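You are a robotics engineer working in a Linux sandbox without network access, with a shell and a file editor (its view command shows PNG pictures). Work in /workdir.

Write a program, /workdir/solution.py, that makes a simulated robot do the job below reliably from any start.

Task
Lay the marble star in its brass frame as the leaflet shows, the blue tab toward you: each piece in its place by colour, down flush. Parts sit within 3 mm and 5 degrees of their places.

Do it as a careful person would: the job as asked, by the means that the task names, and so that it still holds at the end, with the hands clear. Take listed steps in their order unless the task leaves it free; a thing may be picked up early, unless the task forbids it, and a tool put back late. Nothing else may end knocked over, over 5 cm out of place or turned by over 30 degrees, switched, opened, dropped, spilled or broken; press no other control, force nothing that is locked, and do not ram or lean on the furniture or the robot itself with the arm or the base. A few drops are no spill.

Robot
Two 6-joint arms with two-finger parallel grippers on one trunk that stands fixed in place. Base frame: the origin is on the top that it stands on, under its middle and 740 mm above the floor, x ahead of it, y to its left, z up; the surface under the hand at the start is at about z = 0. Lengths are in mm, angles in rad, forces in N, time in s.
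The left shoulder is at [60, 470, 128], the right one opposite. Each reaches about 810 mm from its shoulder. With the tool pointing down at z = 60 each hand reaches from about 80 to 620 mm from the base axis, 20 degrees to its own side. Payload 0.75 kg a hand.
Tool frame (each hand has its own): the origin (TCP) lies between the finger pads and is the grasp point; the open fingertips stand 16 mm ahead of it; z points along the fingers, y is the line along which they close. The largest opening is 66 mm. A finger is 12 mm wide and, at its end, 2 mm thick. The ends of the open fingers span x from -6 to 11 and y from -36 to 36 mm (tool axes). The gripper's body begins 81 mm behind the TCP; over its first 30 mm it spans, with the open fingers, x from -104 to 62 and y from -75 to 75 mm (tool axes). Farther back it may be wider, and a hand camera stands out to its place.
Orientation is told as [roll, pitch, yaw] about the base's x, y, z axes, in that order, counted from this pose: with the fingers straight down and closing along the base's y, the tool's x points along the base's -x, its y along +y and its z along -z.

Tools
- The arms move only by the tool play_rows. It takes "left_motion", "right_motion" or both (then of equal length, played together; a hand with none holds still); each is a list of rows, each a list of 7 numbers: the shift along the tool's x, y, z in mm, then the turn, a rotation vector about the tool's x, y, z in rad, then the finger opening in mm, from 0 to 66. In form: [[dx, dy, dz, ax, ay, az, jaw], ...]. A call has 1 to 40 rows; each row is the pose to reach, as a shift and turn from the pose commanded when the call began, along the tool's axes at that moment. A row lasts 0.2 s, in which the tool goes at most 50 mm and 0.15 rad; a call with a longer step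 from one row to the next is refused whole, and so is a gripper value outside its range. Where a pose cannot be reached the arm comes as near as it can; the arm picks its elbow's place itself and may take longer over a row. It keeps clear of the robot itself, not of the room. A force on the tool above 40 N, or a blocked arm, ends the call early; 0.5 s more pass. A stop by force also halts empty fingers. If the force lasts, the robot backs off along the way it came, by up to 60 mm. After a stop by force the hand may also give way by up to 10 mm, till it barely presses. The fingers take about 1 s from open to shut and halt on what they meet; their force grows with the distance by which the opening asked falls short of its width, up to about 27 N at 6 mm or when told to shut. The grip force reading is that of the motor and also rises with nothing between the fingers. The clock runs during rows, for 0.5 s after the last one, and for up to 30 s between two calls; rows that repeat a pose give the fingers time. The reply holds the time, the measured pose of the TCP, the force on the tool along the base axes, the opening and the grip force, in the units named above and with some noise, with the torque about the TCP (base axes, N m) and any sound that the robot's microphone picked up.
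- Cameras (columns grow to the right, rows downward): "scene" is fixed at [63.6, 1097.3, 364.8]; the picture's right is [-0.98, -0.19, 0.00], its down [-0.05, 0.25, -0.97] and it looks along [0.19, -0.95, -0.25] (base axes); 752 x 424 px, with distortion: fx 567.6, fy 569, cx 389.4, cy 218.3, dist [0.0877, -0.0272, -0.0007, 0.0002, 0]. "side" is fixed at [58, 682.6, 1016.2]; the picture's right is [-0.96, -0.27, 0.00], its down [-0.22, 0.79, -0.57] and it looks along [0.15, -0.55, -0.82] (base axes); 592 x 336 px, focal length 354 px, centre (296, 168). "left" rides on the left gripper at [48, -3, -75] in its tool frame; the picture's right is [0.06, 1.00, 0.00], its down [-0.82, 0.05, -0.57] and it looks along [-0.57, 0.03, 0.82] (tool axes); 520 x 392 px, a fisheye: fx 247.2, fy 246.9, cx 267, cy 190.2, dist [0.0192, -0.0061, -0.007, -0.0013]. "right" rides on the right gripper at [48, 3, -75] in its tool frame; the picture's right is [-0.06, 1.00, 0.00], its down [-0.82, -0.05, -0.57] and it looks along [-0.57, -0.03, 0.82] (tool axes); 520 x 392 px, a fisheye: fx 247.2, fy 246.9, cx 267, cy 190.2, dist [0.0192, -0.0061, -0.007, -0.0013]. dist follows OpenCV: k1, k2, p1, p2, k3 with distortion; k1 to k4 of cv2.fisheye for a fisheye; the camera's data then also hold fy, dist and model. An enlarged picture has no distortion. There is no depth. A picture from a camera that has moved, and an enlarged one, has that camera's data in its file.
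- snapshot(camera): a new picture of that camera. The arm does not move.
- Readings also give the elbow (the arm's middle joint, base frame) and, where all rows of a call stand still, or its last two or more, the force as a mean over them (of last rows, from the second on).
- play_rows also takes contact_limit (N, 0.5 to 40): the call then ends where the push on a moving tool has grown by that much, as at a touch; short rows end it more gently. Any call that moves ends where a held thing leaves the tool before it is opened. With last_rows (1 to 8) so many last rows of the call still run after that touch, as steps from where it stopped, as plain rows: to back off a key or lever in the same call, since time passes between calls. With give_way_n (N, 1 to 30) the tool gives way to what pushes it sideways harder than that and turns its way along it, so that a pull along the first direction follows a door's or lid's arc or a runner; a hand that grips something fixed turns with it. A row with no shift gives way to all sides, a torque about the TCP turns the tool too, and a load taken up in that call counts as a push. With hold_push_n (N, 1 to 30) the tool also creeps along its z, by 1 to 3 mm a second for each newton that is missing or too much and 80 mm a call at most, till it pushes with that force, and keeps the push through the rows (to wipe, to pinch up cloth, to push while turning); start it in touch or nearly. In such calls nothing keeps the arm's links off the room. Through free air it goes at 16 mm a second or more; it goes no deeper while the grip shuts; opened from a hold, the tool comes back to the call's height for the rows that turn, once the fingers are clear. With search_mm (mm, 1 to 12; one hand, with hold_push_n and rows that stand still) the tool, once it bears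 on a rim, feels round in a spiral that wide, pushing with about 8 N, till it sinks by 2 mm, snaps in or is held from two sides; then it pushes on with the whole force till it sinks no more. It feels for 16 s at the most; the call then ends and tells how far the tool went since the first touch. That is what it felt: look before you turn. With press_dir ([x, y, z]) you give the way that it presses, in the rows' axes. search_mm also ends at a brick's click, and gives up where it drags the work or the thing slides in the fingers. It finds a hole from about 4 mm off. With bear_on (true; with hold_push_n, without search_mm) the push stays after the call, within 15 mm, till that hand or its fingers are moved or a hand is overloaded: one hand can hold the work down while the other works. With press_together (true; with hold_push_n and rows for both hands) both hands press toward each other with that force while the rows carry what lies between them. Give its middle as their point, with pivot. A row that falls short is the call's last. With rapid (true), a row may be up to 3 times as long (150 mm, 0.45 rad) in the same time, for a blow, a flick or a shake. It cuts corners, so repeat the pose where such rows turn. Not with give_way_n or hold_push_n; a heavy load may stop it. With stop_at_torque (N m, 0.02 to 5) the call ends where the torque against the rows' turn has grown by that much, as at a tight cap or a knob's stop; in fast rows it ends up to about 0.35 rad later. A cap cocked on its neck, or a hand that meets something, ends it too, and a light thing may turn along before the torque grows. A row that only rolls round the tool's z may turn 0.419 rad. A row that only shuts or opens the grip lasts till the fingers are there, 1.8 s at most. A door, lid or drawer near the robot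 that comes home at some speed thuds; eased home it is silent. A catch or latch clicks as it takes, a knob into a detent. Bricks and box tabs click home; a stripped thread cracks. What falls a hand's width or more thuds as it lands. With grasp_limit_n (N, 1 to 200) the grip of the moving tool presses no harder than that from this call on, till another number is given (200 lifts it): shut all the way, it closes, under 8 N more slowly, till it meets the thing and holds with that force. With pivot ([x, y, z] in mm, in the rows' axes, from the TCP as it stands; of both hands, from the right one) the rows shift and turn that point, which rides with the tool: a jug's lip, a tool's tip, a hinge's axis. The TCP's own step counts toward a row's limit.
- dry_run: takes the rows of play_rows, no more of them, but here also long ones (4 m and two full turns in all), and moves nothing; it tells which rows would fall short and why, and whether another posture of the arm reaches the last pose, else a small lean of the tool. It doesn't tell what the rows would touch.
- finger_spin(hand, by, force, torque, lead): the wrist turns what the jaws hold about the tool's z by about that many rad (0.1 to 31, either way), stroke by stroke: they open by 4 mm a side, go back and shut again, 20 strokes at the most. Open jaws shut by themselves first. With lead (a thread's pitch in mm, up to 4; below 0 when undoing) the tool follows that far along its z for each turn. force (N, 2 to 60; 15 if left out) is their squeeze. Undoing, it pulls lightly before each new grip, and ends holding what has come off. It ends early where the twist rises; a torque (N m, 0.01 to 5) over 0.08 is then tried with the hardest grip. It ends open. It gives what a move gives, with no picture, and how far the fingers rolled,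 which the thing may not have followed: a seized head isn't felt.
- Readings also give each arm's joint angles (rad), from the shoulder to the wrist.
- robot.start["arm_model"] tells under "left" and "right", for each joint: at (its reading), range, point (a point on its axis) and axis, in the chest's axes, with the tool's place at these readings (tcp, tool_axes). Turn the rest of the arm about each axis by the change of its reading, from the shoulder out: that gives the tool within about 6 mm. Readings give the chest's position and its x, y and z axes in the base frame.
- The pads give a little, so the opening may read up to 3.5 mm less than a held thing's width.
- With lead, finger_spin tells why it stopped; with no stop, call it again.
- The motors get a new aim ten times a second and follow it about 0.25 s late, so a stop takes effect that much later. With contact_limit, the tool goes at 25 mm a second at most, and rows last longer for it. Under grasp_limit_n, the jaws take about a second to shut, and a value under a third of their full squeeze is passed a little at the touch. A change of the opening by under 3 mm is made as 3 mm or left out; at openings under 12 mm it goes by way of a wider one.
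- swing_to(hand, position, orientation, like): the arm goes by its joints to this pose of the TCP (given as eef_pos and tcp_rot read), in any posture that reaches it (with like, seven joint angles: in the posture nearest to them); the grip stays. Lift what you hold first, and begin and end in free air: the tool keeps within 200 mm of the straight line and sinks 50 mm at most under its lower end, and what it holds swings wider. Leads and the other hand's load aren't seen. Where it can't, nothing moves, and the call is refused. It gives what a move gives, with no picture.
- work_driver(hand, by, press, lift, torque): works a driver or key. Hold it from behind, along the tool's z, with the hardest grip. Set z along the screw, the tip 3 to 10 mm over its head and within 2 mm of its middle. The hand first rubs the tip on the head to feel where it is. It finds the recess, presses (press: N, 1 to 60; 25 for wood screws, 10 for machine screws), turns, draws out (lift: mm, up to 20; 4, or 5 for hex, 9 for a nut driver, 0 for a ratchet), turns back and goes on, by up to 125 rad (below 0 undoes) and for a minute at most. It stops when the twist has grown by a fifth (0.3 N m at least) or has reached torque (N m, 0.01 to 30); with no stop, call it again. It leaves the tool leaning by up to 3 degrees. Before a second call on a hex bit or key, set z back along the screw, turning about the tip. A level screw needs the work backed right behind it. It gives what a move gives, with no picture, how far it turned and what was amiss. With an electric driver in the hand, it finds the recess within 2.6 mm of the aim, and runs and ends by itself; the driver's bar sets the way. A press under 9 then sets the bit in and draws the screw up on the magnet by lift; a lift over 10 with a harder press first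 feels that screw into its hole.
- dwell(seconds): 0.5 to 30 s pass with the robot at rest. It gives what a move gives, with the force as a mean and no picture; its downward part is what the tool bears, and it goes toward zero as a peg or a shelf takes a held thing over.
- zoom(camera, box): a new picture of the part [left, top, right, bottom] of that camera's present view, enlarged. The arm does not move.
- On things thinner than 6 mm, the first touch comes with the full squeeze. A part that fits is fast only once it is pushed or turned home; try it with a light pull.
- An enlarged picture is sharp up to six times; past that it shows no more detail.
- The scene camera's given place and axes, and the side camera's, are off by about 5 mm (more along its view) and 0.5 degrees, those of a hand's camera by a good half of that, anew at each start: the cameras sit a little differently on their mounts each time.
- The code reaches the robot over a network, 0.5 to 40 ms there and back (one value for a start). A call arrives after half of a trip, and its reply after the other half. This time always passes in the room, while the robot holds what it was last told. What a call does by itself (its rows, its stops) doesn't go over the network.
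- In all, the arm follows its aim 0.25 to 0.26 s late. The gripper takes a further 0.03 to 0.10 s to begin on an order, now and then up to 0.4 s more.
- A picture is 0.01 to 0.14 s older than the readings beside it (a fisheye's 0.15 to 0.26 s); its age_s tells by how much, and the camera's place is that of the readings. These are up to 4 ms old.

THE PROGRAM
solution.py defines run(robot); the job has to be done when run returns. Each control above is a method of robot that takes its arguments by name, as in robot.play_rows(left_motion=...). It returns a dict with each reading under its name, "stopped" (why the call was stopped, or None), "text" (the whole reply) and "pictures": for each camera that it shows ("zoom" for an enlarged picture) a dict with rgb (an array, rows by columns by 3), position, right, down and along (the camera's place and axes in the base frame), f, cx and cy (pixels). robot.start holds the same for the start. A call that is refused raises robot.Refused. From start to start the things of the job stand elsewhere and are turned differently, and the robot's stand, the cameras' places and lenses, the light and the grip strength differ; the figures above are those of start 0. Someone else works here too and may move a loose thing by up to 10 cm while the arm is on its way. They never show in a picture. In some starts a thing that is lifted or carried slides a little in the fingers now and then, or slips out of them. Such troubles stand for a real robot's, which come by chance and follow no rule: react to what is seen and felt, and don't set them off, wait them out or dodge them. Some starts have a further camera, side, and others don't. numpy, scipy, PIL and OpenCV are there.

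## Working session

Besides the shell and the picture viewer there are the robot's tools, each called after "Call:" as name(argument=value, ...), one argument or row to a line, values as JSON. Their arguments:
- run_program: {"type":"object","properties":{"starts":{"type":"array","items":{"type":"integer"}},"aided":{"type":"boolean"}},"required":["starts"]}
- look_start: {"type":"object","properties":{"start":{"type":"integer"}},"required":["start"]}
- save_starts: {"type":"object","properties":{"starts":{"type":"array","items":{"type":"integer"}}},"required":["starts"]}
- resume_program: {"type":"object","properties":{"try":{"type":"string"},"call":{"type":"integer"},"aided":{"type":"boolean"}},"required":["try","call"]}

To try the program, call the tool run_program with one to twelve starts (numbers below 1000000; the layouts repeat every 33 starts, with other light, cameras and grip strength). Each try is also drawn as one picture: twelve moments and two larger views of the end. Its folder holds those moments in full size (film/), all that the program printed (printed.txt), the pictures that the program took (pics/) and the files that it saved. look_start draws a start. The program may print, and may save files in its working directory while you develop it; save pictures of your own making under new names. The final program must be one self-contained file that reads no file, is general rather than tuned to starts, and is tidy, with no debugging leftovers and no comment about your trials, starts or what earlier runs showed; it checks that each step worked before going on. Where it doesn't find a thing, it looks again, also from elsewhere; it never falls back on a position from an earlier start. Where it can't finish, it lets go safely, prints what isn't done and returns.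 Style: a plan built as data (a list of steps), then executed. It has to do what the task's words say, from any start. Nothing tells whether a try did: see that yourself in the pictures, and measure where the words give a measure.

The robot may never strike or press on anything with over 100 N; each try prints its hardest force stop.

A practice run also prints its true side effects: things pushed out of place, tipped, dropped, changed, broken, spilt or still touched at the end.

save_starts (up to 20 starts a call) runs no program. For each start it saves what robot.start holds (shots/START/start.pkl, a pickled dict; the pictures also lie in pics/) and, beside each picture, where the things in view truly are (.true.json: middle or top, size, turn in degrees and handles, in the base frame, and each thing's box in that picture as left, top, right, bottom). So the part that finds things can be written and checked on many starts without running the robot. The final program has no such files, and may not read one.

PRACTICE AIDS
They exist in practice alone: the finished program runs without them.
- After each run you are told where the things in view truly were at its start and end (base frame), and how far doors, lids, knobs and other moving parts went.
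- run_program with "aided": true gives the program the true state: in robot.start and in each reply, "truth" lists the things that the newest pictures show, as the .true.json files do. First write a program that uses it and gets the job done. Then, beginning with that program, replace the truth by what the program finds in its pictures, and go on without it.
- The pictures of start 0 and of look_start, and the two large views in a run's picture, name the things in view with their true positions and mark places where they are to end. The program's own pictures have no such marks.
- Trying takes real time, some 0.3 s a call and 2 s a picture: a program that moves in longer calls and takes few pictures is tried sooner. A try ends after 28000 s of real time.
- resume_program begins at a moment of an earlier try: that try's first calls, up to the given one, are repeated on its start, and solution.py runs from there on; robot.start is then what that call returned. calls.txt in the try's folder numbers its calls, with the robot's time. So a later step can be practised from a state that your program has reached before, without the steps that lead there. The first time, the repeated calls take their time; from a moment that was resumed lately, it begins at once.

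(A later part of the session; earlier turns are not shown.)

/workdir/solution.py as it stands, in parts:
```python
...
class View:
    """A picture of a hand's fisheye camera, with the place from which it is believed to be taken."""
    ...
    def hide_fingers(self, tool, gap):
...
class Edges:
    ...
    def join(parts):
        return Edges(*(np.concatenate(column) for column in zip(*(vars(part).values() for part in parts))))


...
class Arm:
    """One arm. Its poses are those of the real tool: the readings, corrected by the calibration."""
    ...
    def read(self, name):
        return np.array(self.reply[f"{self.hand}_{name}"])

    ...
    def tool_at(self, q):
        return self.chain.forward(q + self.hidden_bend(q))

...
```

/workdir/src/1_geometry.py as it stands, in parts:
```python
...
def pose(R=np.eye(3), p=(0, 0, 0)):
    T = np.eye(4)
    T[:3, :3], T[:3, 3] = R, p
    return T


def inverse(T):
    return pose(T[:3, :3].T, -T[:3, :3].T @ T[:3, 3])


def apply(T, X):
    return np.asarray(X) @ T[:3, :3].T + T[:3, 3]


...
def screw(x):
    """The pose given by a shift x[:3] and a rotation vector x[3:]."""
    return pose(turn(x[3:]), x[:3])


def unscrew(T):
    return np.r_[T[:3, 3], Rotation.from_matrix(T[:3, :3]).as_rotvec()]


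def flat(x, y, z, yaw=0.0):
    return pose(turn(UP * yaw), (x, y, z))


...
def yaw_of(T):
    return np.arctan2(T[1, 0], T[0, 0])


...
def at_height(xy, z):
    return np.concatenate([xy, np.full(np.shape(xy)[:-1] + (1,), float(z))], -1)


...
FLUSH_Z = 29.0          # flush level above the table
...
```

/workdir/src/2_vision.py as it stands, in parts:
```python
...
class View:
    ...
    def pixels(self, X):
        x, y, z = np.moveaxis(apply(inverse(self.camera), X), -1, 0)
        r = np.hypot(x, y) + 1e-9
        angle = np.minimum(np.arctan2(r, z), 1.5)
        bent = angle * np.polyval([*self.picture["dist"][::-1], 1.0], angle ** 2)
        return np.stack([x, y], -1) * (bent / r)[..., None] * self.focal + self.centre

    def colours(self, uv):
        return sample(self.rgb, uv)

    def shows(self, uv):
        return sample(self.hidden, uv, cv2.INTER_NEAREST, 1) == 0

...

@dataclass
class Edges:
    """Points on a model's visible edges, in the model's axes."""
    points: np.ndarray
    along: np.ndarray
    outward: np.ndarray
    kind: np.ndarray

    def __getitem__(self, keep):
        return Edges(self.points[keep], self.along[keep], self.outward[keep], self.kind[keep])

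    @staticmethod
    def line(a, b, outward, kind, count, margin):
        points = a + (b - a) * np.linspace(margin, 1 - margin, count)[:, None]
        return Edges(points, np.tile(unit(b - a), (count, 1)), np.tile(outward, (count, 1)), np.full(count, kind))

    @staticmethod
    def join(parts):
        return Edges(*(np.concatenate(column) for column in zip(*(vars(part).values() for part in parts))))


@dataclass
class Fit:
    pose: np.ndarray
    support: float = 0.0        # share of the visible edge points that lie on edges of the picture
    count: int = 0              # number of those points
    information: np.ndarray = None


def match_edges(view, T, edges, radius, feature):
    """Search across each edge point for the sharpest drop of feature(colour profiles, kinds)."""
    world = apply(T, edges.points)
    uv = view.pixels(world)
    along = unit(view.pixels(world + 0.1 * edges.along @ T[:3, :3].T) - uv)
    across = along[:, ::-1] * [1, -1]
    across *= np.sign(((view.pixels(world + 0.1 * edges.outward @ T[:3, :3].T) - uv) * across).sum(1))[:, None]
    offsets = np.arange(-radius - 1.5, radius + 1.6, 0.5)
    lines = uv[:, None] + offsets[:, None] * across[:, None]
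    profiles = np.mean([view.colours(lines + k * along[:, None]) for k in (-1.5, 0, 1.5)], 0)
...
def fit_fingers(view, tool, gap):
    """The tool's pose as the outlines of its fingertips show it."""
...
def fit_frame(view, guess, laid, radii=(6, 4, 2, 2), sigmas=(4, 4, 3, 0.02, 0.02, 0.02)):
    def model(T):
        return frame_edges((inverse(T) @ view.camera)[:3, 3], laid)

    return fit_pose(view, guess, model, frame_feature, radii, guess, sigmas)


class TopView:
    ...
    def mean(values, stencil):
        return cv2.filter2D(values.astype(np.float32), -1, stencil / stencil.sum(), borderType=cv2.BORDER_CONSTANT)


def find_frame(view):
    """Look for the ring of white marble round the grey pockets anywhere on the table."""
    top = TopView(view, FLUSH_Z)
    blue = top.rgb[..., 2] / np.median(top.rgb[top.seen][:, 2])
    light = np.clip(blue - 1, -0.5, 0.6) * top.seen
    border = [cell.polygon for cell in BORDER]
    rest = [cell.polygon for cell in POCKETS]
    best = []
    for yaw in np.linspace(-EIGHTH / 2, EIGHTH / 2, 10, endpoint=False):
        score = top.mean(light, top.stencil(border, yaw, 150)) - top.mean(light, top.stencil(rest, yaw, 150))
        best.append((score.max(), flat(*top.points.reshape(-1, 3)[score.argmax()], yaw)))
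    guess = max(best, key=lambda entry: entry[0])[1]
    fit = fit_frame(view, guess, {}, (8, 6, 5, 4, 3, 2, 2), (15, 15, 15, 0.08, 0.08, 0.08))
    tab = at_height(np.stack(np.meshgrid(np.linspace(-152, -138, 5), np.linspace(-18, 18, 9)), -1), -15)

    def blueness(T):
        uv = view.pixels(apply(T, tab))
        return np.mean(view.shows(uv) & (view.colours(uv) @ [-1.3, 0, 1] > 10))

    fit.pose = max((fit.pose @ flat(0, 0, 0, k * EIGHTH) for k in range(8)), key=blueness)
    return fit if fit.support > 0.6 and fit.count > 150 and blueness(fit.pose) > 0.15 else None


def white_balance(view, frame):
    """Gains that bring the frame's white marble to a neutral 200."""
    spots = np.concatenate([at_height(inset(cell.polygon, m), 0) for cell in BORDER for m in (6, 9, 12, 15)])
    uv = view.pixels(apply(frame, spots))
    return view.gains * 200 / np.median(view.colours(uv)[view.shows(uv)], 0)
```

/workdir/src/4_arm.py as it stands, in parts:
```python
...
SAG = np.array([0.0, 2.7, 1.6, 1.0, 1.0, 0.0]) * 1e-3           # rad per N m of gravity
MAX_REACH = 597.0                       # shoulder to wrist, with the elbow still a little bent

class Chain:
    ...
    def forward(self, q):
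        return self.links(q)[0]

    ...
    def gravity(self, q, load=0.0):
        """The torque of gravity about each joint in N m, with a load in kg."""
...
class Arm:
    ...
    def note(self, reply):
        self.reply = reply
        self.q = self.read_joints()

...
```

Call:
run_program(
  starts=[1,2],
  aided=true,
)

```text
start 1: the program ran to its end; ended at 192 s after 76 calls; force stops 0; side effects: none; picture: runs/008_start1/film.png
truly, at the start (base frame, mm): green marble diamond middle [194.0, 191.0, 9.0], turned 173.0 degrees; black marble diamond middle [330.0, -188.0, 9.0], turned -64.0 degrees; green marble diamond middle [479.0, 361.0, 9.0], turned -90.0 degrees; black marble diamond middle [155.0, -323.0, 9.0], turned -84.0 degrees; green marble diamond middle [567.0, 348.0, 9.0], turned 52.0 degrees; black marble diamond middle [405.0, -327.0, 9.0], turned 143.0 degrees; green marble diamond middle [251.0, -374.0, 9.0], turned -120.0 degrees; black marble diamond middle [295.0, 462.0, 9.0], turned 159.0 degrees; yellow marble square middle [396.0, 316.0, 9.0], turned 151.0 degrees; red marble square middle [189.0, -216.0, 9.0], turned -139.0 degrees; yellow marble square middle [537.0, -427.0, 9.0], turned -50.0 degrees; red marble square middle [387.0, 224.0, 9.0], turned -25.0 degrees; yellow marble square middle [554.0, -240.0, 9.0], turned 169.0 degrees; red marble square middle [67.0, 310.0, 9.0], turned 115.0 degrees; yellow marble square middle [193.0, 346.0, 9.0], turned -92.0 degrees; red marble square middle [594.0, -320.0, 9.0], turned -176.0 degrees
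truly, at the end (base frame, mm): green marble diamond middle [194.0, 191.0, 9.0], turned 173.0 degrees; black marble diamond middle [330.0, -188.0, 9.0], turned -64.0 degrees; green marble diamond middle [479.0, 361.0, 9.0], turned -90.0 degrees; black marble diamond middle [155.0, -323.0, 9.0], turned -84.0 degrees; green marble diamond middle [567.0, 348.0, 9.0], turned 52.0 degrees; black marble diamond middle [405.0, -327.0, 9.0], turned 143.0 degrees; green marble diamond middle [251.0, -374.0, 9.0], turned -120.0 degrees; black marble diamond middle [295.0, 462.0, 9.0], turned 159.0 degrees; yellow marble square middle [396.0, 316.0, 9.0], turned 151.0 degrees; red marble square middle [189.0, -216.0, 9.0], turned -139.0 degrees; yellow marble square middle [537.0, -427.0, 9.0], turned -50.0 degrees; red marble square middle [387.0, 224.0, 9.0], turned -25.0 degrees; yellow marble square middle [554.0, -240.0, 9.0], turned 169.0 degrees; red marble square middle [67.0, 310.0, 9.0], turned 115.0 degrees; yellow marble square middle [193.0, 346.0, 9.0], turned -92.0 degrees; red marble square middle [594.0, -320.0, 9.0], turned -176.0 degrees
left (np.float64(0.9920424403183024), 374, array([ 3.43587e+02,  2.27810e+01,  3.18300e+01,  2.00000e-02,
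       -1.60000e-02, -2.90000e-02]))
right None
wall 91 s

start 2: the program ran to its end; ended at 194 s after 76 calls; force stops 0; side effects: none; picture: runs/008_start2/film.png
truly, at the start (base frame, mm): green marble diamond middle [161.0, 216.0, 9.0], turned -175.0 degrees; black marble diamond middle [280.0, -204.0, 9.0], turned -102.0 degrees; green marble diamond middle [358.0, 338.0, 9.0], turned 75.0 degrees; black marble diamond middle [130.0, -214.0, 9.0], turned -24.0 degrees; green marble diamond middle [283.0, 218.0, 9.0], turned -179.0 degrees; black marble diamond middle [549.0, -299.0, 9.0], turned -125.0 degrees; green marble diamond middle [373.0, -182.0, 9.0], turned -74.0 degrees; black marble diamond middle [325.0, 483.0, 9.0], turned 129.0 degrees; yellow marble square middle [34.0, 96.0, 9.0], turned 57.0 degrees; red marble square middle [24.0, -202.0, 9.0], turned 38.0 degrees; yellow marble square middle [463.0, -309.0, 9.0], turned -8.0 degrees; red marble square middle [492.0, 381.0, 9.0], turned -95.0 degrees; yellow marble square middle [346.0, -438.0, 9.0], turned -176.0 degrees; red marble square middle [467.0, 308.0, 9.0], turned 90.0 degrees; yellow marble square middle [278.0, 392.0, 9.0], turned -75.0 degrees; red marble square middle [355.0, -317.0, 9.0], turned 31.0 degrees
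truly, at the end (base frame, mm): green marble diamond middle [161.0, 216.0, 9.0], turned -175.0 degrees; black marble diamond middle [280.0, -204.0, 9.0], turned -102.0 degrees; green marble diamond middle [358.0, 338.0, 9.0], turned 75.0 degrees; black marble diamond middle [130.0, -214.0, 9.0], turned -24.0 degrees; green marble diamond middle [283.0, 218.0, 9.0], turned -179.0 degrees; black marble diamond middle [549.0, -299.0, 9.0], turned -125.0 degrees; green marble diamond middle [373.0, -182.0, 9.0], turned -74.0 degrees; black marble diamond middle [325.0, 483.0, 9.0], turned 129.0 degrees; yellow marble square middle [34.0, 96.0, 9.0], turned 57.0 degrees; red marble square middle [24.0, -202.0, 9.0], turned 38.0 degrees; yellow marble square middle [463.0, -309.0, 9.0], turned -8.0 degrees; red marble square middle [492.0, 381.0, 9.0], turned -95.0 degrees; yellow marble square middle [346.0, -438.0, 9.0], turned -176.0 degrees; red marble square middle [467.0, 308.0, 9.0], turned 90.0 degrees; yellow marble square middle [278.0, 392.0, 9.0], turned -75.0 degrees; red marble square middle [355.0, -317.0, 9.0], turned 31.0 degrees
left (np.float64(0.9948586118251928), 387, array([ 2.88606e+02,  1.38670e+01,  3.07940e+01, -2.80000e-02,
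        1.80000e-02, -3.00000e-02]))
right (np.float64(0.9866666666666667), 370, array([2.84522e+02, 3.27760e+01, 3.76860e+01, 5.40000e-02, 2.40000e-02,
       2.70000e-02]))
wall 94 s
```

```bash
ls /workdir/runs
```

```text
003_start0
004_start0
005_start0
006_start0
007_start0
008_start1
008_start2
```

```bash
cd /workdir/dev; cat > util.py <<'E'
import sys,glob,pickle,types,numpy as np,cv2
np.set_printoptions(suppress=True,linewidth=200,precision=2)
def lib():
    m=types.ModuleType('S'); sys.modules['S']=m
    exec(compile(''.join(open(f).read() for f in sorted(glob.glob('/workdir/src/*.py'))),'/workdir/solution.py','exec'),m.__dict__); return m
S=lib()
def load(run):
    log=pickle.load(open(f'{run}/log.pkl','rb'))
    for n,k,d in log:
        for p in d.get('pictures',{}).values(): p['rgb']=cv2.imdecode(p['rgb'],1)
    return log
class Fake:
    def __init__(s,log): s.start=log[0][2]
def shots(run):
    log=load(run); arms={h:S.Arm(Fake(log),h) for h in('left','right')}
    return log,arms,[(h,tag,log[i][2]['pictures'][h],q,qc) for h,tag,i,q,qc in pickle.load(open(f'{run}/meta.pkl','rb'))]
def view(a,p,q,gap=66):
    v=S.View(p,a.tool_at(q)@a.mount,a.gains); v.hide_fingers(a.tool_at(q),gap); return v
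def tile(ims,cols,name='z',scale=1):
    h=max(i.shape[0] for i in ims);w=max(i.shape[1] for i in ims); rows=-(-len(ims)//cols)
    W=np.zeros((rows*h,cols*w,3),np.uint8)
    for k,i in enumerate(ims): W[k//cols*h:k//cols*h+i.shape[0],k%cols*w:k%cols*w+i.shape[1]]=np.clip(i,0,255)
    if scale!=1: W=cv2.resize(W,None,fx=scale,fy=scale,interpolation=cv2.INTER_AREA if scale<1 else cv2.INTER_CUBIC)
    cv2.imwrite(f'/workdir/view/{name}.png',W[...,::-1])
E
python3 -c "
from util import *
log,arms,sh=shots('../runs/008_start1')
ims=[]
for h,tag,p,q,qc in sh:
    if h=='right' and tag in('survey','frame','leaflet') or tag=='piece' and len(ims)==0:
        v=view(arms[h],p,q); ims.append(v.rgb*(1-.4*v.hidden[...,None]))
tile(ims,3)
"
```

```text
(no output)
```

View /workdir/view/z.png

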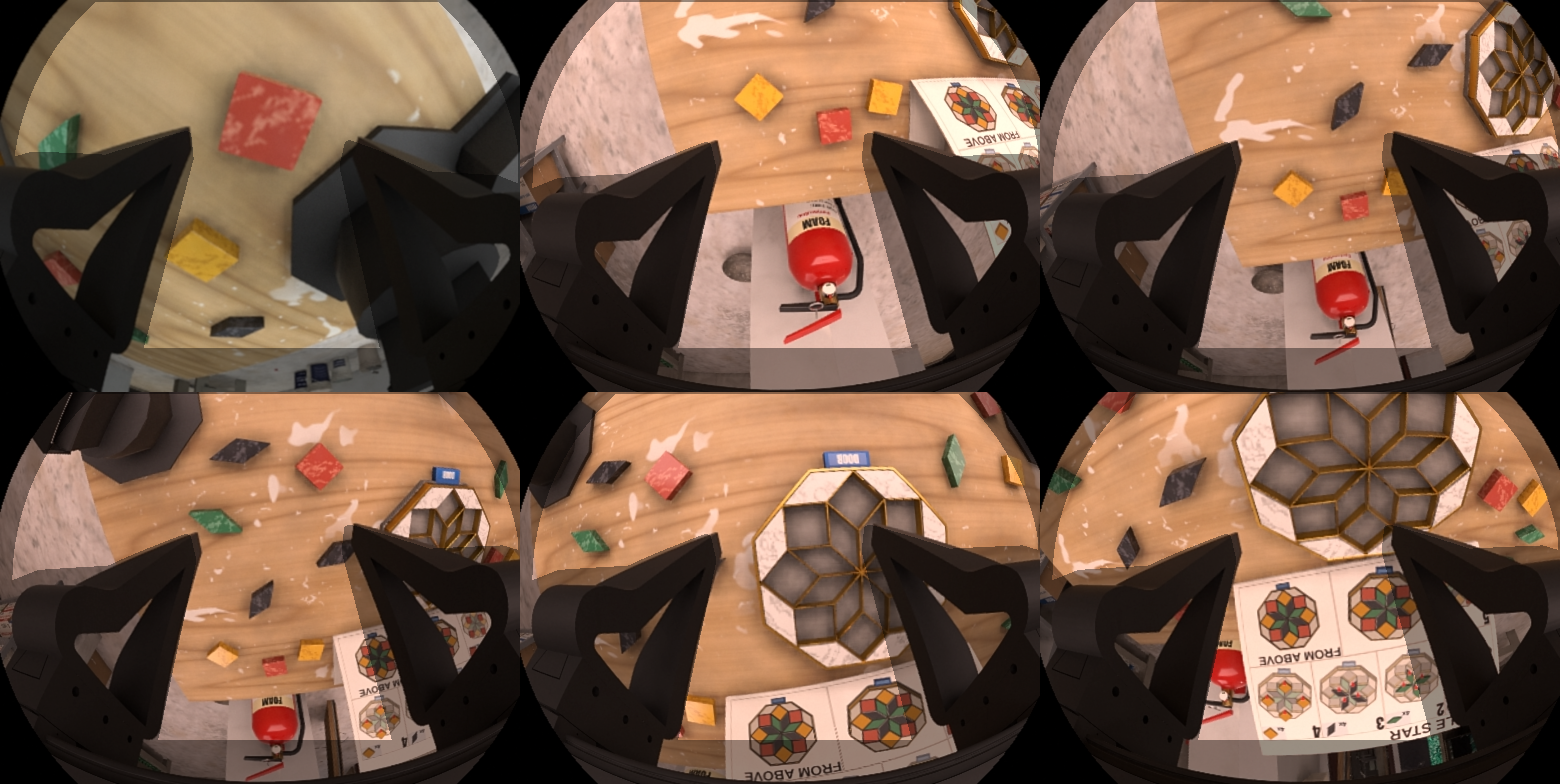

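```bash
cd /workdir; python3 - <<'E'
s=open('src/2_vision.py').read()
s=s.replace('''    tab = at_height(np.stack(np.meshgrid(np.linspace(-152, -138, 5), np.linspace(-18, 18, 9)), -1), -15)

    def blueness(T):
        uv = view.pixels(apply(T, tab))
        return np.mean(view.shows(uv) & (view.colours(uv) @ [-1.3, 0, 1] > 10))
''','''    if fit.support < 0.6 or fit.count < 150:
        return None
    tab = at_height(np.stack(np.meshgrid(np.linspace(-152, -138, 5), np.linspace(-18, 18, 9)), -1), -15)
    balance = white_balance(view, fit.pose) / view.gains

    def blueness(T):
        uv = view.pixels(apply(T, tab))
        return np.mean(view.shows(uv) & ((view.colours(uv) * balance) @ [-1.3, 0, 1] > 0))
''').replace("return fit if fit.support > 0.6 and fit.count > 150 and blueness(fit.pose) > 0.15 else None","return fit if blueness(fit.pose) > 0.15 else None")
open('src/2_vision.py','w').write(s)
s=open('src/4_arm.py').read()
s+='''@dataclass
class Sighting:
    """The frame as a hand's camera saw it."""
    arm: Arm
    q: np.ndarray
    gravity: np.ndarray
    seen: np.ndarray        # the frame's pose in the camera's axes


def calibrate(sightings):
    """Fit the arms' joint offsets and bending so that all sightings show one level frame; returns its pose."""
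    arms = list({id(s.arm): s.arm for s in sightings}.values())
    first = sightings[0].arm.tool_at(sightings[0].q) @ sightings[0].arm.mount @ sightings[0].seen
    spread = np.r_[[0.015, 0.015, 0.015, 0.04, 0.04, 0.04], FLEX_SPREAD, [0.4, 0.4, 0.4, 0.004, 0.004, 0.004]]

    def unpack(x):
        frame = flat(first[0, 3] + x[0], first[1, 3] + x[1], FLUSH_Z, yaw_of(first) + 0.01 * x[2])
        return frame, dict(zip(arms, x[3:].reshape(len(arms), -1) * spread))

    def misfit(x):
        frame, values = unpack(x)
        misses = [x[3:]]
        for s in sightings:
            v = values[s.arm]
            tool = s.arm.chain.forward(s.q + v[:6] + (FLEX + v[6:12]) * s.gravity)
            seen_tool = frame @ inverse(s.arm.mount @ screw(v[12:]) @ s.seen)
            misses.append(unscrew(inverse(tool) @ seen_tool) / [0.35, 0.35, 0.35, 0.002, 0.002, 0.002])
        return np.concatenate(misses)

    x = least_squares(misfit, np.zeros(3 + len(spread) * len(arms))).x
    x = least_squares(misfit, x, loss="soft_l1", f_scale=2).x
    frame, values = unpack(x)
    for arm, v in values.items():
        arm.offsets, arm.flex, arm.mount = v[:6], FLEX + v[6:12], arm.mount @ screw(v[12:])
    return frame, misfit(x)[len(x) - 3:].reshape(-1, 6)


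'''
s=s.replace('''MAX_REACH =''','''FLEX = np.zeros(6)                                              # bending that the readings miss, rad per N m
FLEX_SPREAD = np.array([0.1, 2.0, 2.0, 4.0, 4.0, 0.1]) * 1e-3
MAX_REACH =''')
open('src/4_arm.py','w').write(s)
E
cd dev; cat >> util.py <<'E'
def calibrated(run,verbose=False):
    log,arms,sh=shots(run); sights=[]
    for h,a in arms.items():
        ms=[]
        for hh,tag,p,q,qc in sh:
            if hh==h and tag in('survey','frame'):
                v=S.View(p,a.tool_at(q)@a.read_mount,a.gains); f=S.fit_fingers(v,a.tool_at(q),66)
                ms.append(S.unscrew(S.inverse(a.read_mount)@S.inverse(f.pose)@v.camera))
        a.mount=a.read_mount@S.screw(np.median(ms,0))
        if verbose: print(h,'mount',np.median(ms,0)*[1,1,1,57,57,57],np.std(ms,0)*[1,1,1,57,57,57])
        for hh,tag,p,q,qc in sh:
            if hh!=h or tag not in('frame','calib'): continue
            v=view(a,p,q)
            if tag=='frame':
                f=S.find_frame(v); a.gains=S.white_balance(v,f.pose); own=[]
            else:
                f=S.fit_frame(v,F,{},(12,8,6,4,2,2),(8,8,8,.04,.04,.04))
            own.append(S.Sighting(a,q,a.chain.gravity(q),S.inverse(v.camera)@f.pose))
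            F,r=S.calibrate(own)
            if verbose: print('  ',tag,round(f.support,2),f.count,S.unscrew(F),end=';')
        sights+=own
    F,r=S.calibrate(sights)
    if verbose:
        print('\nframe',S.unscrew(F),'rms',np.sqrt((r**2).mean(0)))
        for h,a in arms.items(): print(h,'off',np.degrees(a.offsets),'flex',a.flex*1e3,'gains',a.gains)
    return log,arms,sh,F
E
time python3 -c "
from util import *
for r in(1,2): pickle.dump(calibrated(f'../runs/008_start{r}',True),open(f'c{r}.pkl','wb'))
"
```

```text
left mount [-1.91  1.93  5.44 -0.28 -0.28 -0.13] [0.03 0.05 0.   0.05 0.02 0.01]
   frame 1.0 371 [339.55  14.33  29.     0.     0.    -0.04];   calib 1.0 419 [343.7   13.84  29.     0.     0.     0.  ];   calib 1.0 439 [344.89  12.34  29.     0.     0.    -0.01];   calib 1.0 248 [344.69  12.54  29.     0.     0.    -0.01];   calib 0.97 393 [344.09  13.79  29.     0.     0.    -0.01];   calib 1.0 476 [343.56  14.44  29.     0.     0.    -0.01];right mount [-3.05  2.98 -2.3  -0.1  -0.29  0.19] [0.03 0.02 0.03 0.01 0.01 0.01]
   frame 0.96 387 [330.36  31.94  29.     0.     0.     0.07];   calib 0.97 446 [333.38  33.62  29.     0.     0.     0.04];   calib 0.99 393 [333.67  33.28  29.     0.     0.     0.03];   calib 1.0 199 [333.96  33.61  29.     0.     0.     0.03];   calib 1.0 400 [333.97  33.5   29.     0.     0.     0.03];   calib 1.0 456 [333.57  33.14  29.     0.     0.     0.03];
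frame [351.6   21.57  29.     0.     0.    -0.  ] rms [1.57 2.59 0.85 0.49 0.81 0.9 ]
left off [-1.15  0.81 -0.28  1.74 -0.34  0.63] flex [-0.   -1.29  0.01  3.26 -0.8  -0.  ] gains [0.9  0.91 0.94]
right off [-2.19 -0.08 -0.16  4.34  0.46  1.42] flex [-0.    0.49 -0.89 -0.29 -0.98  0.  ] gains [0.79 0.95 1.03]
left mount [ 0.58 -0.1  -1.9  -0.05 -0.05 -0.22] [0.03 0.02 0.05 0.01 0.01 0.01]
   frame 0.99 389 [295.55  23.71  29.     0.     0.    -0.02];   calib 1.0 416 [297.55  20.79  29.     0.     0.     0.02];   calib 1.0 448 [298.09  20.24  29.     0.     0.     0.01];   calib 0.99 276 [298.08  20.76  29.     0.     0.     0.01];   calib 0.97 424 [298.07  20.91  29.     0.     0.     0.01];   calib 1.0 475 [298.05  20.87  29.     0.     0.     0.01];right mount [-2.52  1.17 -0.23  0.05 -0.25  0.16] [0.01 0.02 0.03 0.02 0.01 0.01]
   frame 0.99 375 [297.73  13.02  29.     0.     0.     0.  ];   calib 1.0 380 [299.47  14.45  29.     0.     0.    -0.02];   calib 1.0 409 [299.55  15.12  29.     0.     0.    -0.02];   calib 0.97 272 [299.6   14.78  29.     0.     0.    -0.02];   calib 0.99 412 [299.69  14.87  29.     0.     0.    -0.02];   calib 0.97 446 [299.71  15.    29.     0.     0.    -0.02];
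frame [293.61  18.14  29.     0.     0.    -0.  ] rms [0.73 0.54 1.19 0.62 1.07 0.48]
left off [ 0.58  0.99 -0.11 -1.36  0.03  1.71] flex [ 0.   -1.03 -1.34  1.01 -1.45 -0.  ] gains [0.98 1.   1.07]
right off [ 0.73  0.08  0.28 -2.71  0.11  1.81] flex [ 0.    0.16  0.8  -2.5  -0.97  0.  ] gains [1.03 1.06 1.15]
real	0m9.424s
user	0m9.418s
sys	0m0.119s
```

```bash
cd /workdir/dev; cat > a8.py <<'E'
from util import *
from scipy.optimize import least_squares
def sights(run):
    log,arms,sh,F=pickle.load(open(run,'rb')); out=[]
    for h,a in arms.items():
        ms=[]
        for hh,tag,p,q,qc in sh:
            if hh==h and tag in('survey','frame'):
                v=S.View(p,a.tool_at(q)@a.read_mount,a.gains); f=S.fit_fingers(v,a.tool_at(q),66)
                ms.append(S.unscrew(S.inverse(a.read_mount)@S.inverse(f.pose)@v.camera))
        m=a.read_mount@S.screw(np.median(ms,0))
        for hh,tag,p,q,qc in sh:
            if hh==h and tag in('frame','calib','leaflet'):
                v=view(a,p,q); f=S.fit_frame(v,F,{},(8,6,4,2,2),(20,20,20,.2,.2,.2)); out.append((h,a.chain,m,q,S.inverse(v.camera)@f.pose,qc))
    return out
def s0():
    log=pickle.load(open('../runs/006_start0/log.pkl','rb')); arms={h:S.Arm(Fake(log),h) for h in('left','right')}; out=[]
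    for h,p,d,T,info in pickle.load(open('fits2.pkl','rb')):
        a=arms[h]; a.note(d); q=a.q
        v=S.View(p,a.tool@a.read_mount,a.gains); f=S.fit_fingers(v,a.tool,66)
        if not hasattr(a,'ms'): a.ms=[]
        a.ms.append(S.unscrew(S.inverse(a.read_mount)@S.inverse(f.pose)@v.camera)); v.hide_fingers(f.pose,66)
        f=S.fit_frame(v,v.camera@T,{},(4,2,2),(20,20,20,.2,.2,.2)); out.append([h,a.chain,None,q,S.inverse(v.camera)@f.pose,None])
    for o in out: a=arms[o[0]]; o[2]=a.read_mount@S.screw(np.median(a.ms,0))
    return out
D=[s0(),sights('c1.pkl'),sights('c2.pkl')]; pickle.dump(D,open('sights.pkl','wb'))
E
python3 a8.py; cat > a9.py <<'E'
from util import *
from scipy.optimize import least_squares
D=pickle.load(open('sights.pkl','rb'))
def run(d,name,zs=1e-6,sc=1e-6,base=1e-6,btilt=1e-6,flex=1,mnt=1,show=False):
    sp=np.r_[[.015,.015,.015,.04,.04,.04],np.array([.1,2,2,4,4,.1])*1e-3*flex,np.array([.4,.4,.4,.004,.004,.004])*mnt,[base]*3,[btilt]*2,0]
    G=[s[1].gravity(s[3]) for s in d]
    def res(x):
        F=S.flat(320+x[0]*10,20+x[1]*10,29+x[3]*zs,x[2]*.01); V=dict(zip(('left','right'),x[5:].reshape(2,-1)*sp)); r=[x[3:]]
        for (h,ch,m,q,seen,qc),g in zip(d,G):
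            v=V[h]; B=S.flat(*ch.shoulder); tool=B@S.screw(v[18:])@S.inverse(B)@ch.forward(q+v[:6]+v[6:12]*g); sn=seen.copy(); sn[:3,3]*=1+x[4]*sc
            r.append(S.unscrew(S.inverse(tool)@F@S.inverse(m@S.screw(v[12:18])@sn))/[.35,.35,.35,.002,.002,.002])
        return np.concatenate(r)
    o=least_squares(res,np.zeros(5+2*len(sp)),method='lm'); x=o.x; r=res(x)[len(x)-3:].reshape(-1,6)
    print(name,'cost %.0f'%(2*o.cost),'rms',np.sqrt((r**2).mean(0)),'z %.1f s %.2f'%(29+x[3]*zs,52*(1+x[4]*sc)))
    if show:
        for v in x[5:].reshape(2,-1)*sp: print('    ',np.degrees(v[:6]),v[7:11]*1e3,v[12:15],v[18:21],np.degrees(v[21:23]))
for d in D:
    run(d,'plain'); run(d,'z+scale',zs=5,sc=.02,show=True); run(d,'z+scale+base',zs=5,sc=.02,base=3,show=True); run(d,'all',zs=5,sc=.02,base=3,btilt=.01);print()
E
time python3 a9.py
```

```text
plain cost 164 rms [0.79 0.66 0.71 0.68 0.85 0.81] z 29.0 s 52.00
z+scale cost 158 rms [0.75 0.65 0.68 0.68 0.86 0.81] z 30.5 s 51.89
     [-0.88  0.11 -0.15  1.9   0.67  1.16] [-0.01  0.03 -0.3   1.41] [ 0.11 -0.56 -0.52] [0. 0. 0.] [-0.  0.]
     [-0.05 -0.19 -0.09  0.39 -0.32  0.87] [ 0.18  1.12  0.57 -0.73] [ 0.24 -0.61 -0.38] [0. 0. 0.] [0. 0.]
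z+scale+base cost 147 rms [0.67 0.64 0.65 0.66 0.82 0.81] z 29.1 s 51.93
     [-0.72  0.43 -0.16  1.91  0.52  1.26] [-0.29 -0.14 -0.82  1.32] [ 0.07 -0.6  -0.48] [ 0.51  1.12 -0.  ] [ 0. -0.]
     [-0.03  0.1  -0.15  0.39 -0.47  0.96] [-0.05  1.21  0.2  -0.55] [ 0.27 -0.58 -0.42] [-0.51 -1.12 -0.01] [-0.  0.]
all cost 144 rms [0.67 0.64 0.64 0.65 0.8  0.81] z 29.0 s 51.93

plain cost 150 rms [1.82 1.74 0.74 0.8  0.84 0.81] z 29.0 s 52.00
z+scale cost 128 rms [1.71 1.44 0.59 0.65 0.86 0.97] z 32.6 s 51.84
     [-0.82  0.1  -0.18  1.72  0.27  0.85] [-0.3  -2.01  5.97 -2.34] [-0.08  0.59  0.09] [-0. -0.  0.] [-0.  0.]
     [-1.93 -0.87  0.29  4.35  0.37  1.98] [ 0.79 -0.03  3.88 -2.69] [-0.21 -0.09 -0.51] [-0.  0.  0.] [-0. -0.]
z+scale+base cost 108 rms [1.52 1.26 0.59 0.66 0.78 0.91] z 30.0 s 51.93
     [-0.73  0.71 -0.48  1.74  0.19  1.11] [-0.8  -2.11  4.45 -0.67] [-0.22  0.59  0.  ] [-0.68  2.73 -0.85] [-0.  0.]
     [-1.64  0.   -0.12  4.37  0.21  2.15] [ 0.15 -0.11  2.6  -1.75] [-0.1  -0.21 -0.43] [ 0.68 -2.73  0.51] [-0. -0.]
all cost 69 rms [0.8  0.98 0.63 0.57 0.73 0.68] z 29.8 s 51.94

plain cost 87 rms [1.29 0.61 1.15 0.61 1.05 0.49] z 29.0 s 52.00
z+scale cost 82 rms [1.36 0.64 0.99 0.64 1.03 0.47] z 28.7 s 51.88
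     [ 0.54  0.71  0.08 -1.35 -0.01  1.88] [-0.68 -1.54  3.07 -1.89] [-0.21 -0.03 -0.36] [-0.  0.  0.] [-0.  0.]
     [ 0.75  0.5  -0.07 -2.7   0.08  1.74] [-0.19  1.5   2.63 -1.22] [ 0.17  0.14 -0.62] [ 0.  0. -0.] [-0. -0.]
z+scale+base cost 81 rms [1.37 0.58 0.97 0.64 1.04 0.48] z 29.0 s 51.87
     [ 0.52  0.45  0.2  -1.36  0.06  1.86] [-0.47 -1.62  3.33 -2.02] [-0.2   0.03 -0.44] [ 0.16 -0.34 -0.75] [-0.  0.]
     [ 0.73  0.57 -0.09 -2.7   0.03  1.7 ] [-0.24  1.56  2.76 -1.27] [ 0.15  0.11 -0.55] [-0.16  0.34  0.76] [-0. -0.]
all cost 52 rms [0.82 0.42 0.67 0.58 0.99 0.35] z 29.2 s 51.86

real	0m14.290s
user	0m14.423s
sys	0m0.032s
```

```bash
cd /workdir && ls -la . src dev && cat src/1_geometry.py
```

```text
.:
total 68
drwxr-xr-x  9 agent agent  4096 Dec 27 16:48 .
drwxr-xr-x 22 root  root   4096 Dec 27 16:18 ..
drwxr-xr-x  2 agent agent  4096 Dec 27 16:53 dev
drwxr-xr-x  2 agent agent  4096 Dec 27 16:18 pics
drwxr-xr-x  9 agent agent  4096 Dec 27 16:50 runs
drwxr-xr-x 35 agent agent  4096 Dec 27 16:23 shots
-rw-r--r--  1 agent agent 30122 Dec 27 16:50 solution.py
drwxr-xr-x  2 agent agent  4096 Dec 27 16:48 src
drwxr-xr-x  3 agent agent  4096 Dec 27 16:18 start0
drwxr-xr-x  2 agent agent  4096 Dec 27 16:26 view

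dev:
total 92424
drwxr-xr-x 2 agent agent     4096 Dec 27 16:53 .
drwxr-xr-x 9 agent agent     4096 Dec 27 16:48 ..
-rw-r--r-- 1 agent agent      681 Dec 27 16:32 a1.py
-rw-r--r-- 1 agent agent     1119 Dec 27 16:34 a2.py
-rw-r--r-- 1 agent agent     1573 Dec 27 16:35 a3.py
-rw-r--r-- 1 agent agent     1138 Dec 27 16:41 a4.py
-rw-r--r-- 1 agent agent      847 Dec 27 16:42 a5.py
-rw-r--r-- 1 agent agent     2637 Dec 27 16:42 a6.py
-rw-r--r-- 1 agent agent     2334 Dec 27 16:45 a7.py
-rw-r--r-- 1 agent agent     1509 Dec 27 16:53 a8.py
-rw-r--r-- 1 agent agent     1362 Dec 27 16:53 a9.py
-rw-r--r-- 1 agent agent     1768 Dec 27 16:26 base.py
-rw-r--r-- 1 agent agent 19035950 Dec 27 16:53 c1.pkl
-rw-r--r-- 1 agent agent 19036833 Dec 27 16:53 c2.pkl
-rw-r--r-- 1 agent agent     1522 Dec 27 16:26 cam.py
-rw-r--r-- 1 agent agent     1779 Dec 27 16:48 collect.py
-rw-r--r-- 1 agent agent     1168 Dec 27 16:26 exp1.py
-rw-r--r-- 1 agent agent     1265 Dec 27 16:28 exp2.py
-rw-r--r-- 1 agent agent     1091 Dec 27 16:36 exp3.py
-rw-r--r-- 1 agent agent 28205178 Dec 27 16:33 fits.pkl
-rw-r--r-- 1 agent agent 28226233 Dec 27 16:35 fits2.pkl
-rw-r--r-- 1 agent agent     1199 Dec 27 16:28 kin.py
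-rw-r--r-- 1 agent agent      967 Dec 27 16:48 logger.py
-rw-r--r-- 1 agent agent    33681 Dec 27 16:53 sights.pkl
-rw-r--r-- 1 agent agent     5339 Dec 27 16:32 trk0.py
-rw-r--r-- 1 agent agent     2659 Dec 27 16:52 util.py

src:
total 44
drwxr-xr-x 2 agent agent  4096 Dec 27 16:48 .
drwxr-xr-x 9 agent agent  4096 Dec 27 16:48 ..
-rw-r--r-- 1 agent agent  4166 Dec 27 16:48 1_geometry.py
-rw-r--r-- 1 agent agent 13368 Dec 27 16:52 2_vision.py
-rw-r--r-- 1 agent agent 11699 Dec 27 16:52 4_arm.py
"""Lay the marble star in its brass frame as the leaflet shows.

The hand cameras find the frame, the leaflet and the pieces, and calibrate the arms against the frame.
The leaflet gives the plan, a list of steps; each step picks a piece, steers it into its pocket by eye
and checks that it lies flush. Lengths are in mm, angles in rad; poses are 4 x 4 matrices.
"""
from dataclasses import dataclass, field

import cv2
import numpy as np
from scipy.optimize import least_squares
from scipy.spatial.transform import Rotation

# ---------------------------------------------------------------- geometry

DOWN = np.diag([-1.0, 1.0, -1.0])      # tool axes with the fingers straight down
UP = np.array([0.0, 0.0, 1.0])


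def pose(R=np.eye(3), p=(0, 0, 0)):
    T = np.eye(4)
    T[:3, :3], T[:3, 3] = R, p
    return T


def inverse(T):
    return pose(T[:3, :3].T, -T[:3, :3].T @ T[:3, 3])


def apply(T, X):
    return np.asarray(X) @ T[:3, :3].T + T[:3, 3]


def turn(w):
    return Rotation.from_rotvec(w).as_matrix()


def screw(x):
    """The pose given by a shift x[:3] and a rotation vector x[3:]."""
    return pose(turn(x[3:]), x[:3])


def unscrew(T):
    return np.r_[T[:3, 3], Rotation.from_matrix(T[:3, :3]).as_rotvec()]


def flat(x, y, z, yaw=0.0):
    return pose(turn(UP * yaw), (x, y, z))


def raised(T, dz):
    return flat(0, 0, dz) @ T


def yaw_of(T):
    return np.arctan2(T[1, 0], T[0, 0])


def tilt_of(T):
    return np.arccos(min(1.0, abs(T[2, 2])))


def wrap(angle, period=2 * np.pi):
    return (angle + period / 2) % period - period / 2


def unit(v):
    return v / (np.linalg.norm(v, axis=-1, keepdims=True) + 1e-12)


def at_height(xy, z):
    return np.concatenate([xy, np.full(np.shape(xy)[:-1] + (1,), float(z))], -1)


def normals(polygon):
    """Outward normals of the sides of an anticlockwise convex polygon."""
    d = unit(np.roll(polygon, -1, 0) - polygon)
    return np.stack([d[:, 1], -d[:, 0]], 1)


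def inset(polygon, margin):
    n = normals(polygon)
    m = np.roll(n, 1, 0)
    return polygon - margin * (n + m) / (1 + (n * m).sum(1, keepdims=True))


def depth_in(polygon, X):
    """How far points lie inside a convex polygon; below zero outside."""
    n = normals(polygon)
    return ((polygon * n).sum(1) - np.asarray(X)[..., :2] @ n.T).min(-1)


def rhombus(side, angle):
    a, b = side * np.cos(angle / 2), side * np.sin(angle / 2)
    return np.array([[a, 0], [0, b], [-a, 0], [0, -b]])


# ---------------------------------------------------------------- the things of the job

SIDE = 52.0             # side of every cell of the frame, between the middles of its strips
THICK = 18.0            # thickness of a piece
BEVEL = 0.6
STRIP_HALF = 1.0
STRIP_TOP = -4.0        # below the flush level, which is the frame's z = 0
FLUSH_Z = 29.0          # flush level above the table
FRAME_RADIUS = 142.0


@dataclass(eq=False)
class Shape:
    """A piece's outline about the middle of its top face."""
    name: str
    cell: np.ndarray
    period: float

    def __post_init__(self):
        self.outline = inset(self.cell, 1.5)
        self.width = 2 * float(depth_in(self.outline, np.zeros(2)))
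        self.corners = np.r_[at_height(self.outline, 0), at_height(self.outline, -THICK)]


DIAMOND = Shape("diamond", rhombus(SIDE, np.pi / 4), np.pi)
SQUARE = Shape("square", rhombus(SIDE, np.pi / 2), np.pi / 2)
SHAPES = {"green": DIAMOND, "black": DIAMOND, "yellow": SQUARE, "red": SQUARE}


@dataclass(eq=False)
class Cell:
    """A cell of the frame; the frame's x points away from the blue tab."""
    shape: Shape
    radius: float
    bearing: float
    twist: float = 0.0

    def __post_init__(self):
        self.pose = flat(0, 0, 0, self.bearing) @ flat(self.radius, 0, 0, self.twist)
        self.polygon = apply(self.pose, at_height(self.shape.cell, 0))[:, :2]


EIGHTH = np.pi / 4
POCKETS = ([Cell(DIAMOND, SIDE * np.cos(EIGHTH / 2), (k + 0.5) * EIGHTH) for k in range(8)]
           + [Cell(SQUARE, SIDE * (1 + np.sqrt(0.5)), k * EIGHTH) for k in range(8)])
BORDER = [Cell(DIAMOND, SIDE * (2 * np.cos(EIGHTH / 2) + np.sin(EIGHTH / 2)), (k + 0.5) * EIGHTH, np.pi / 2)
          for k in range(8)]
```

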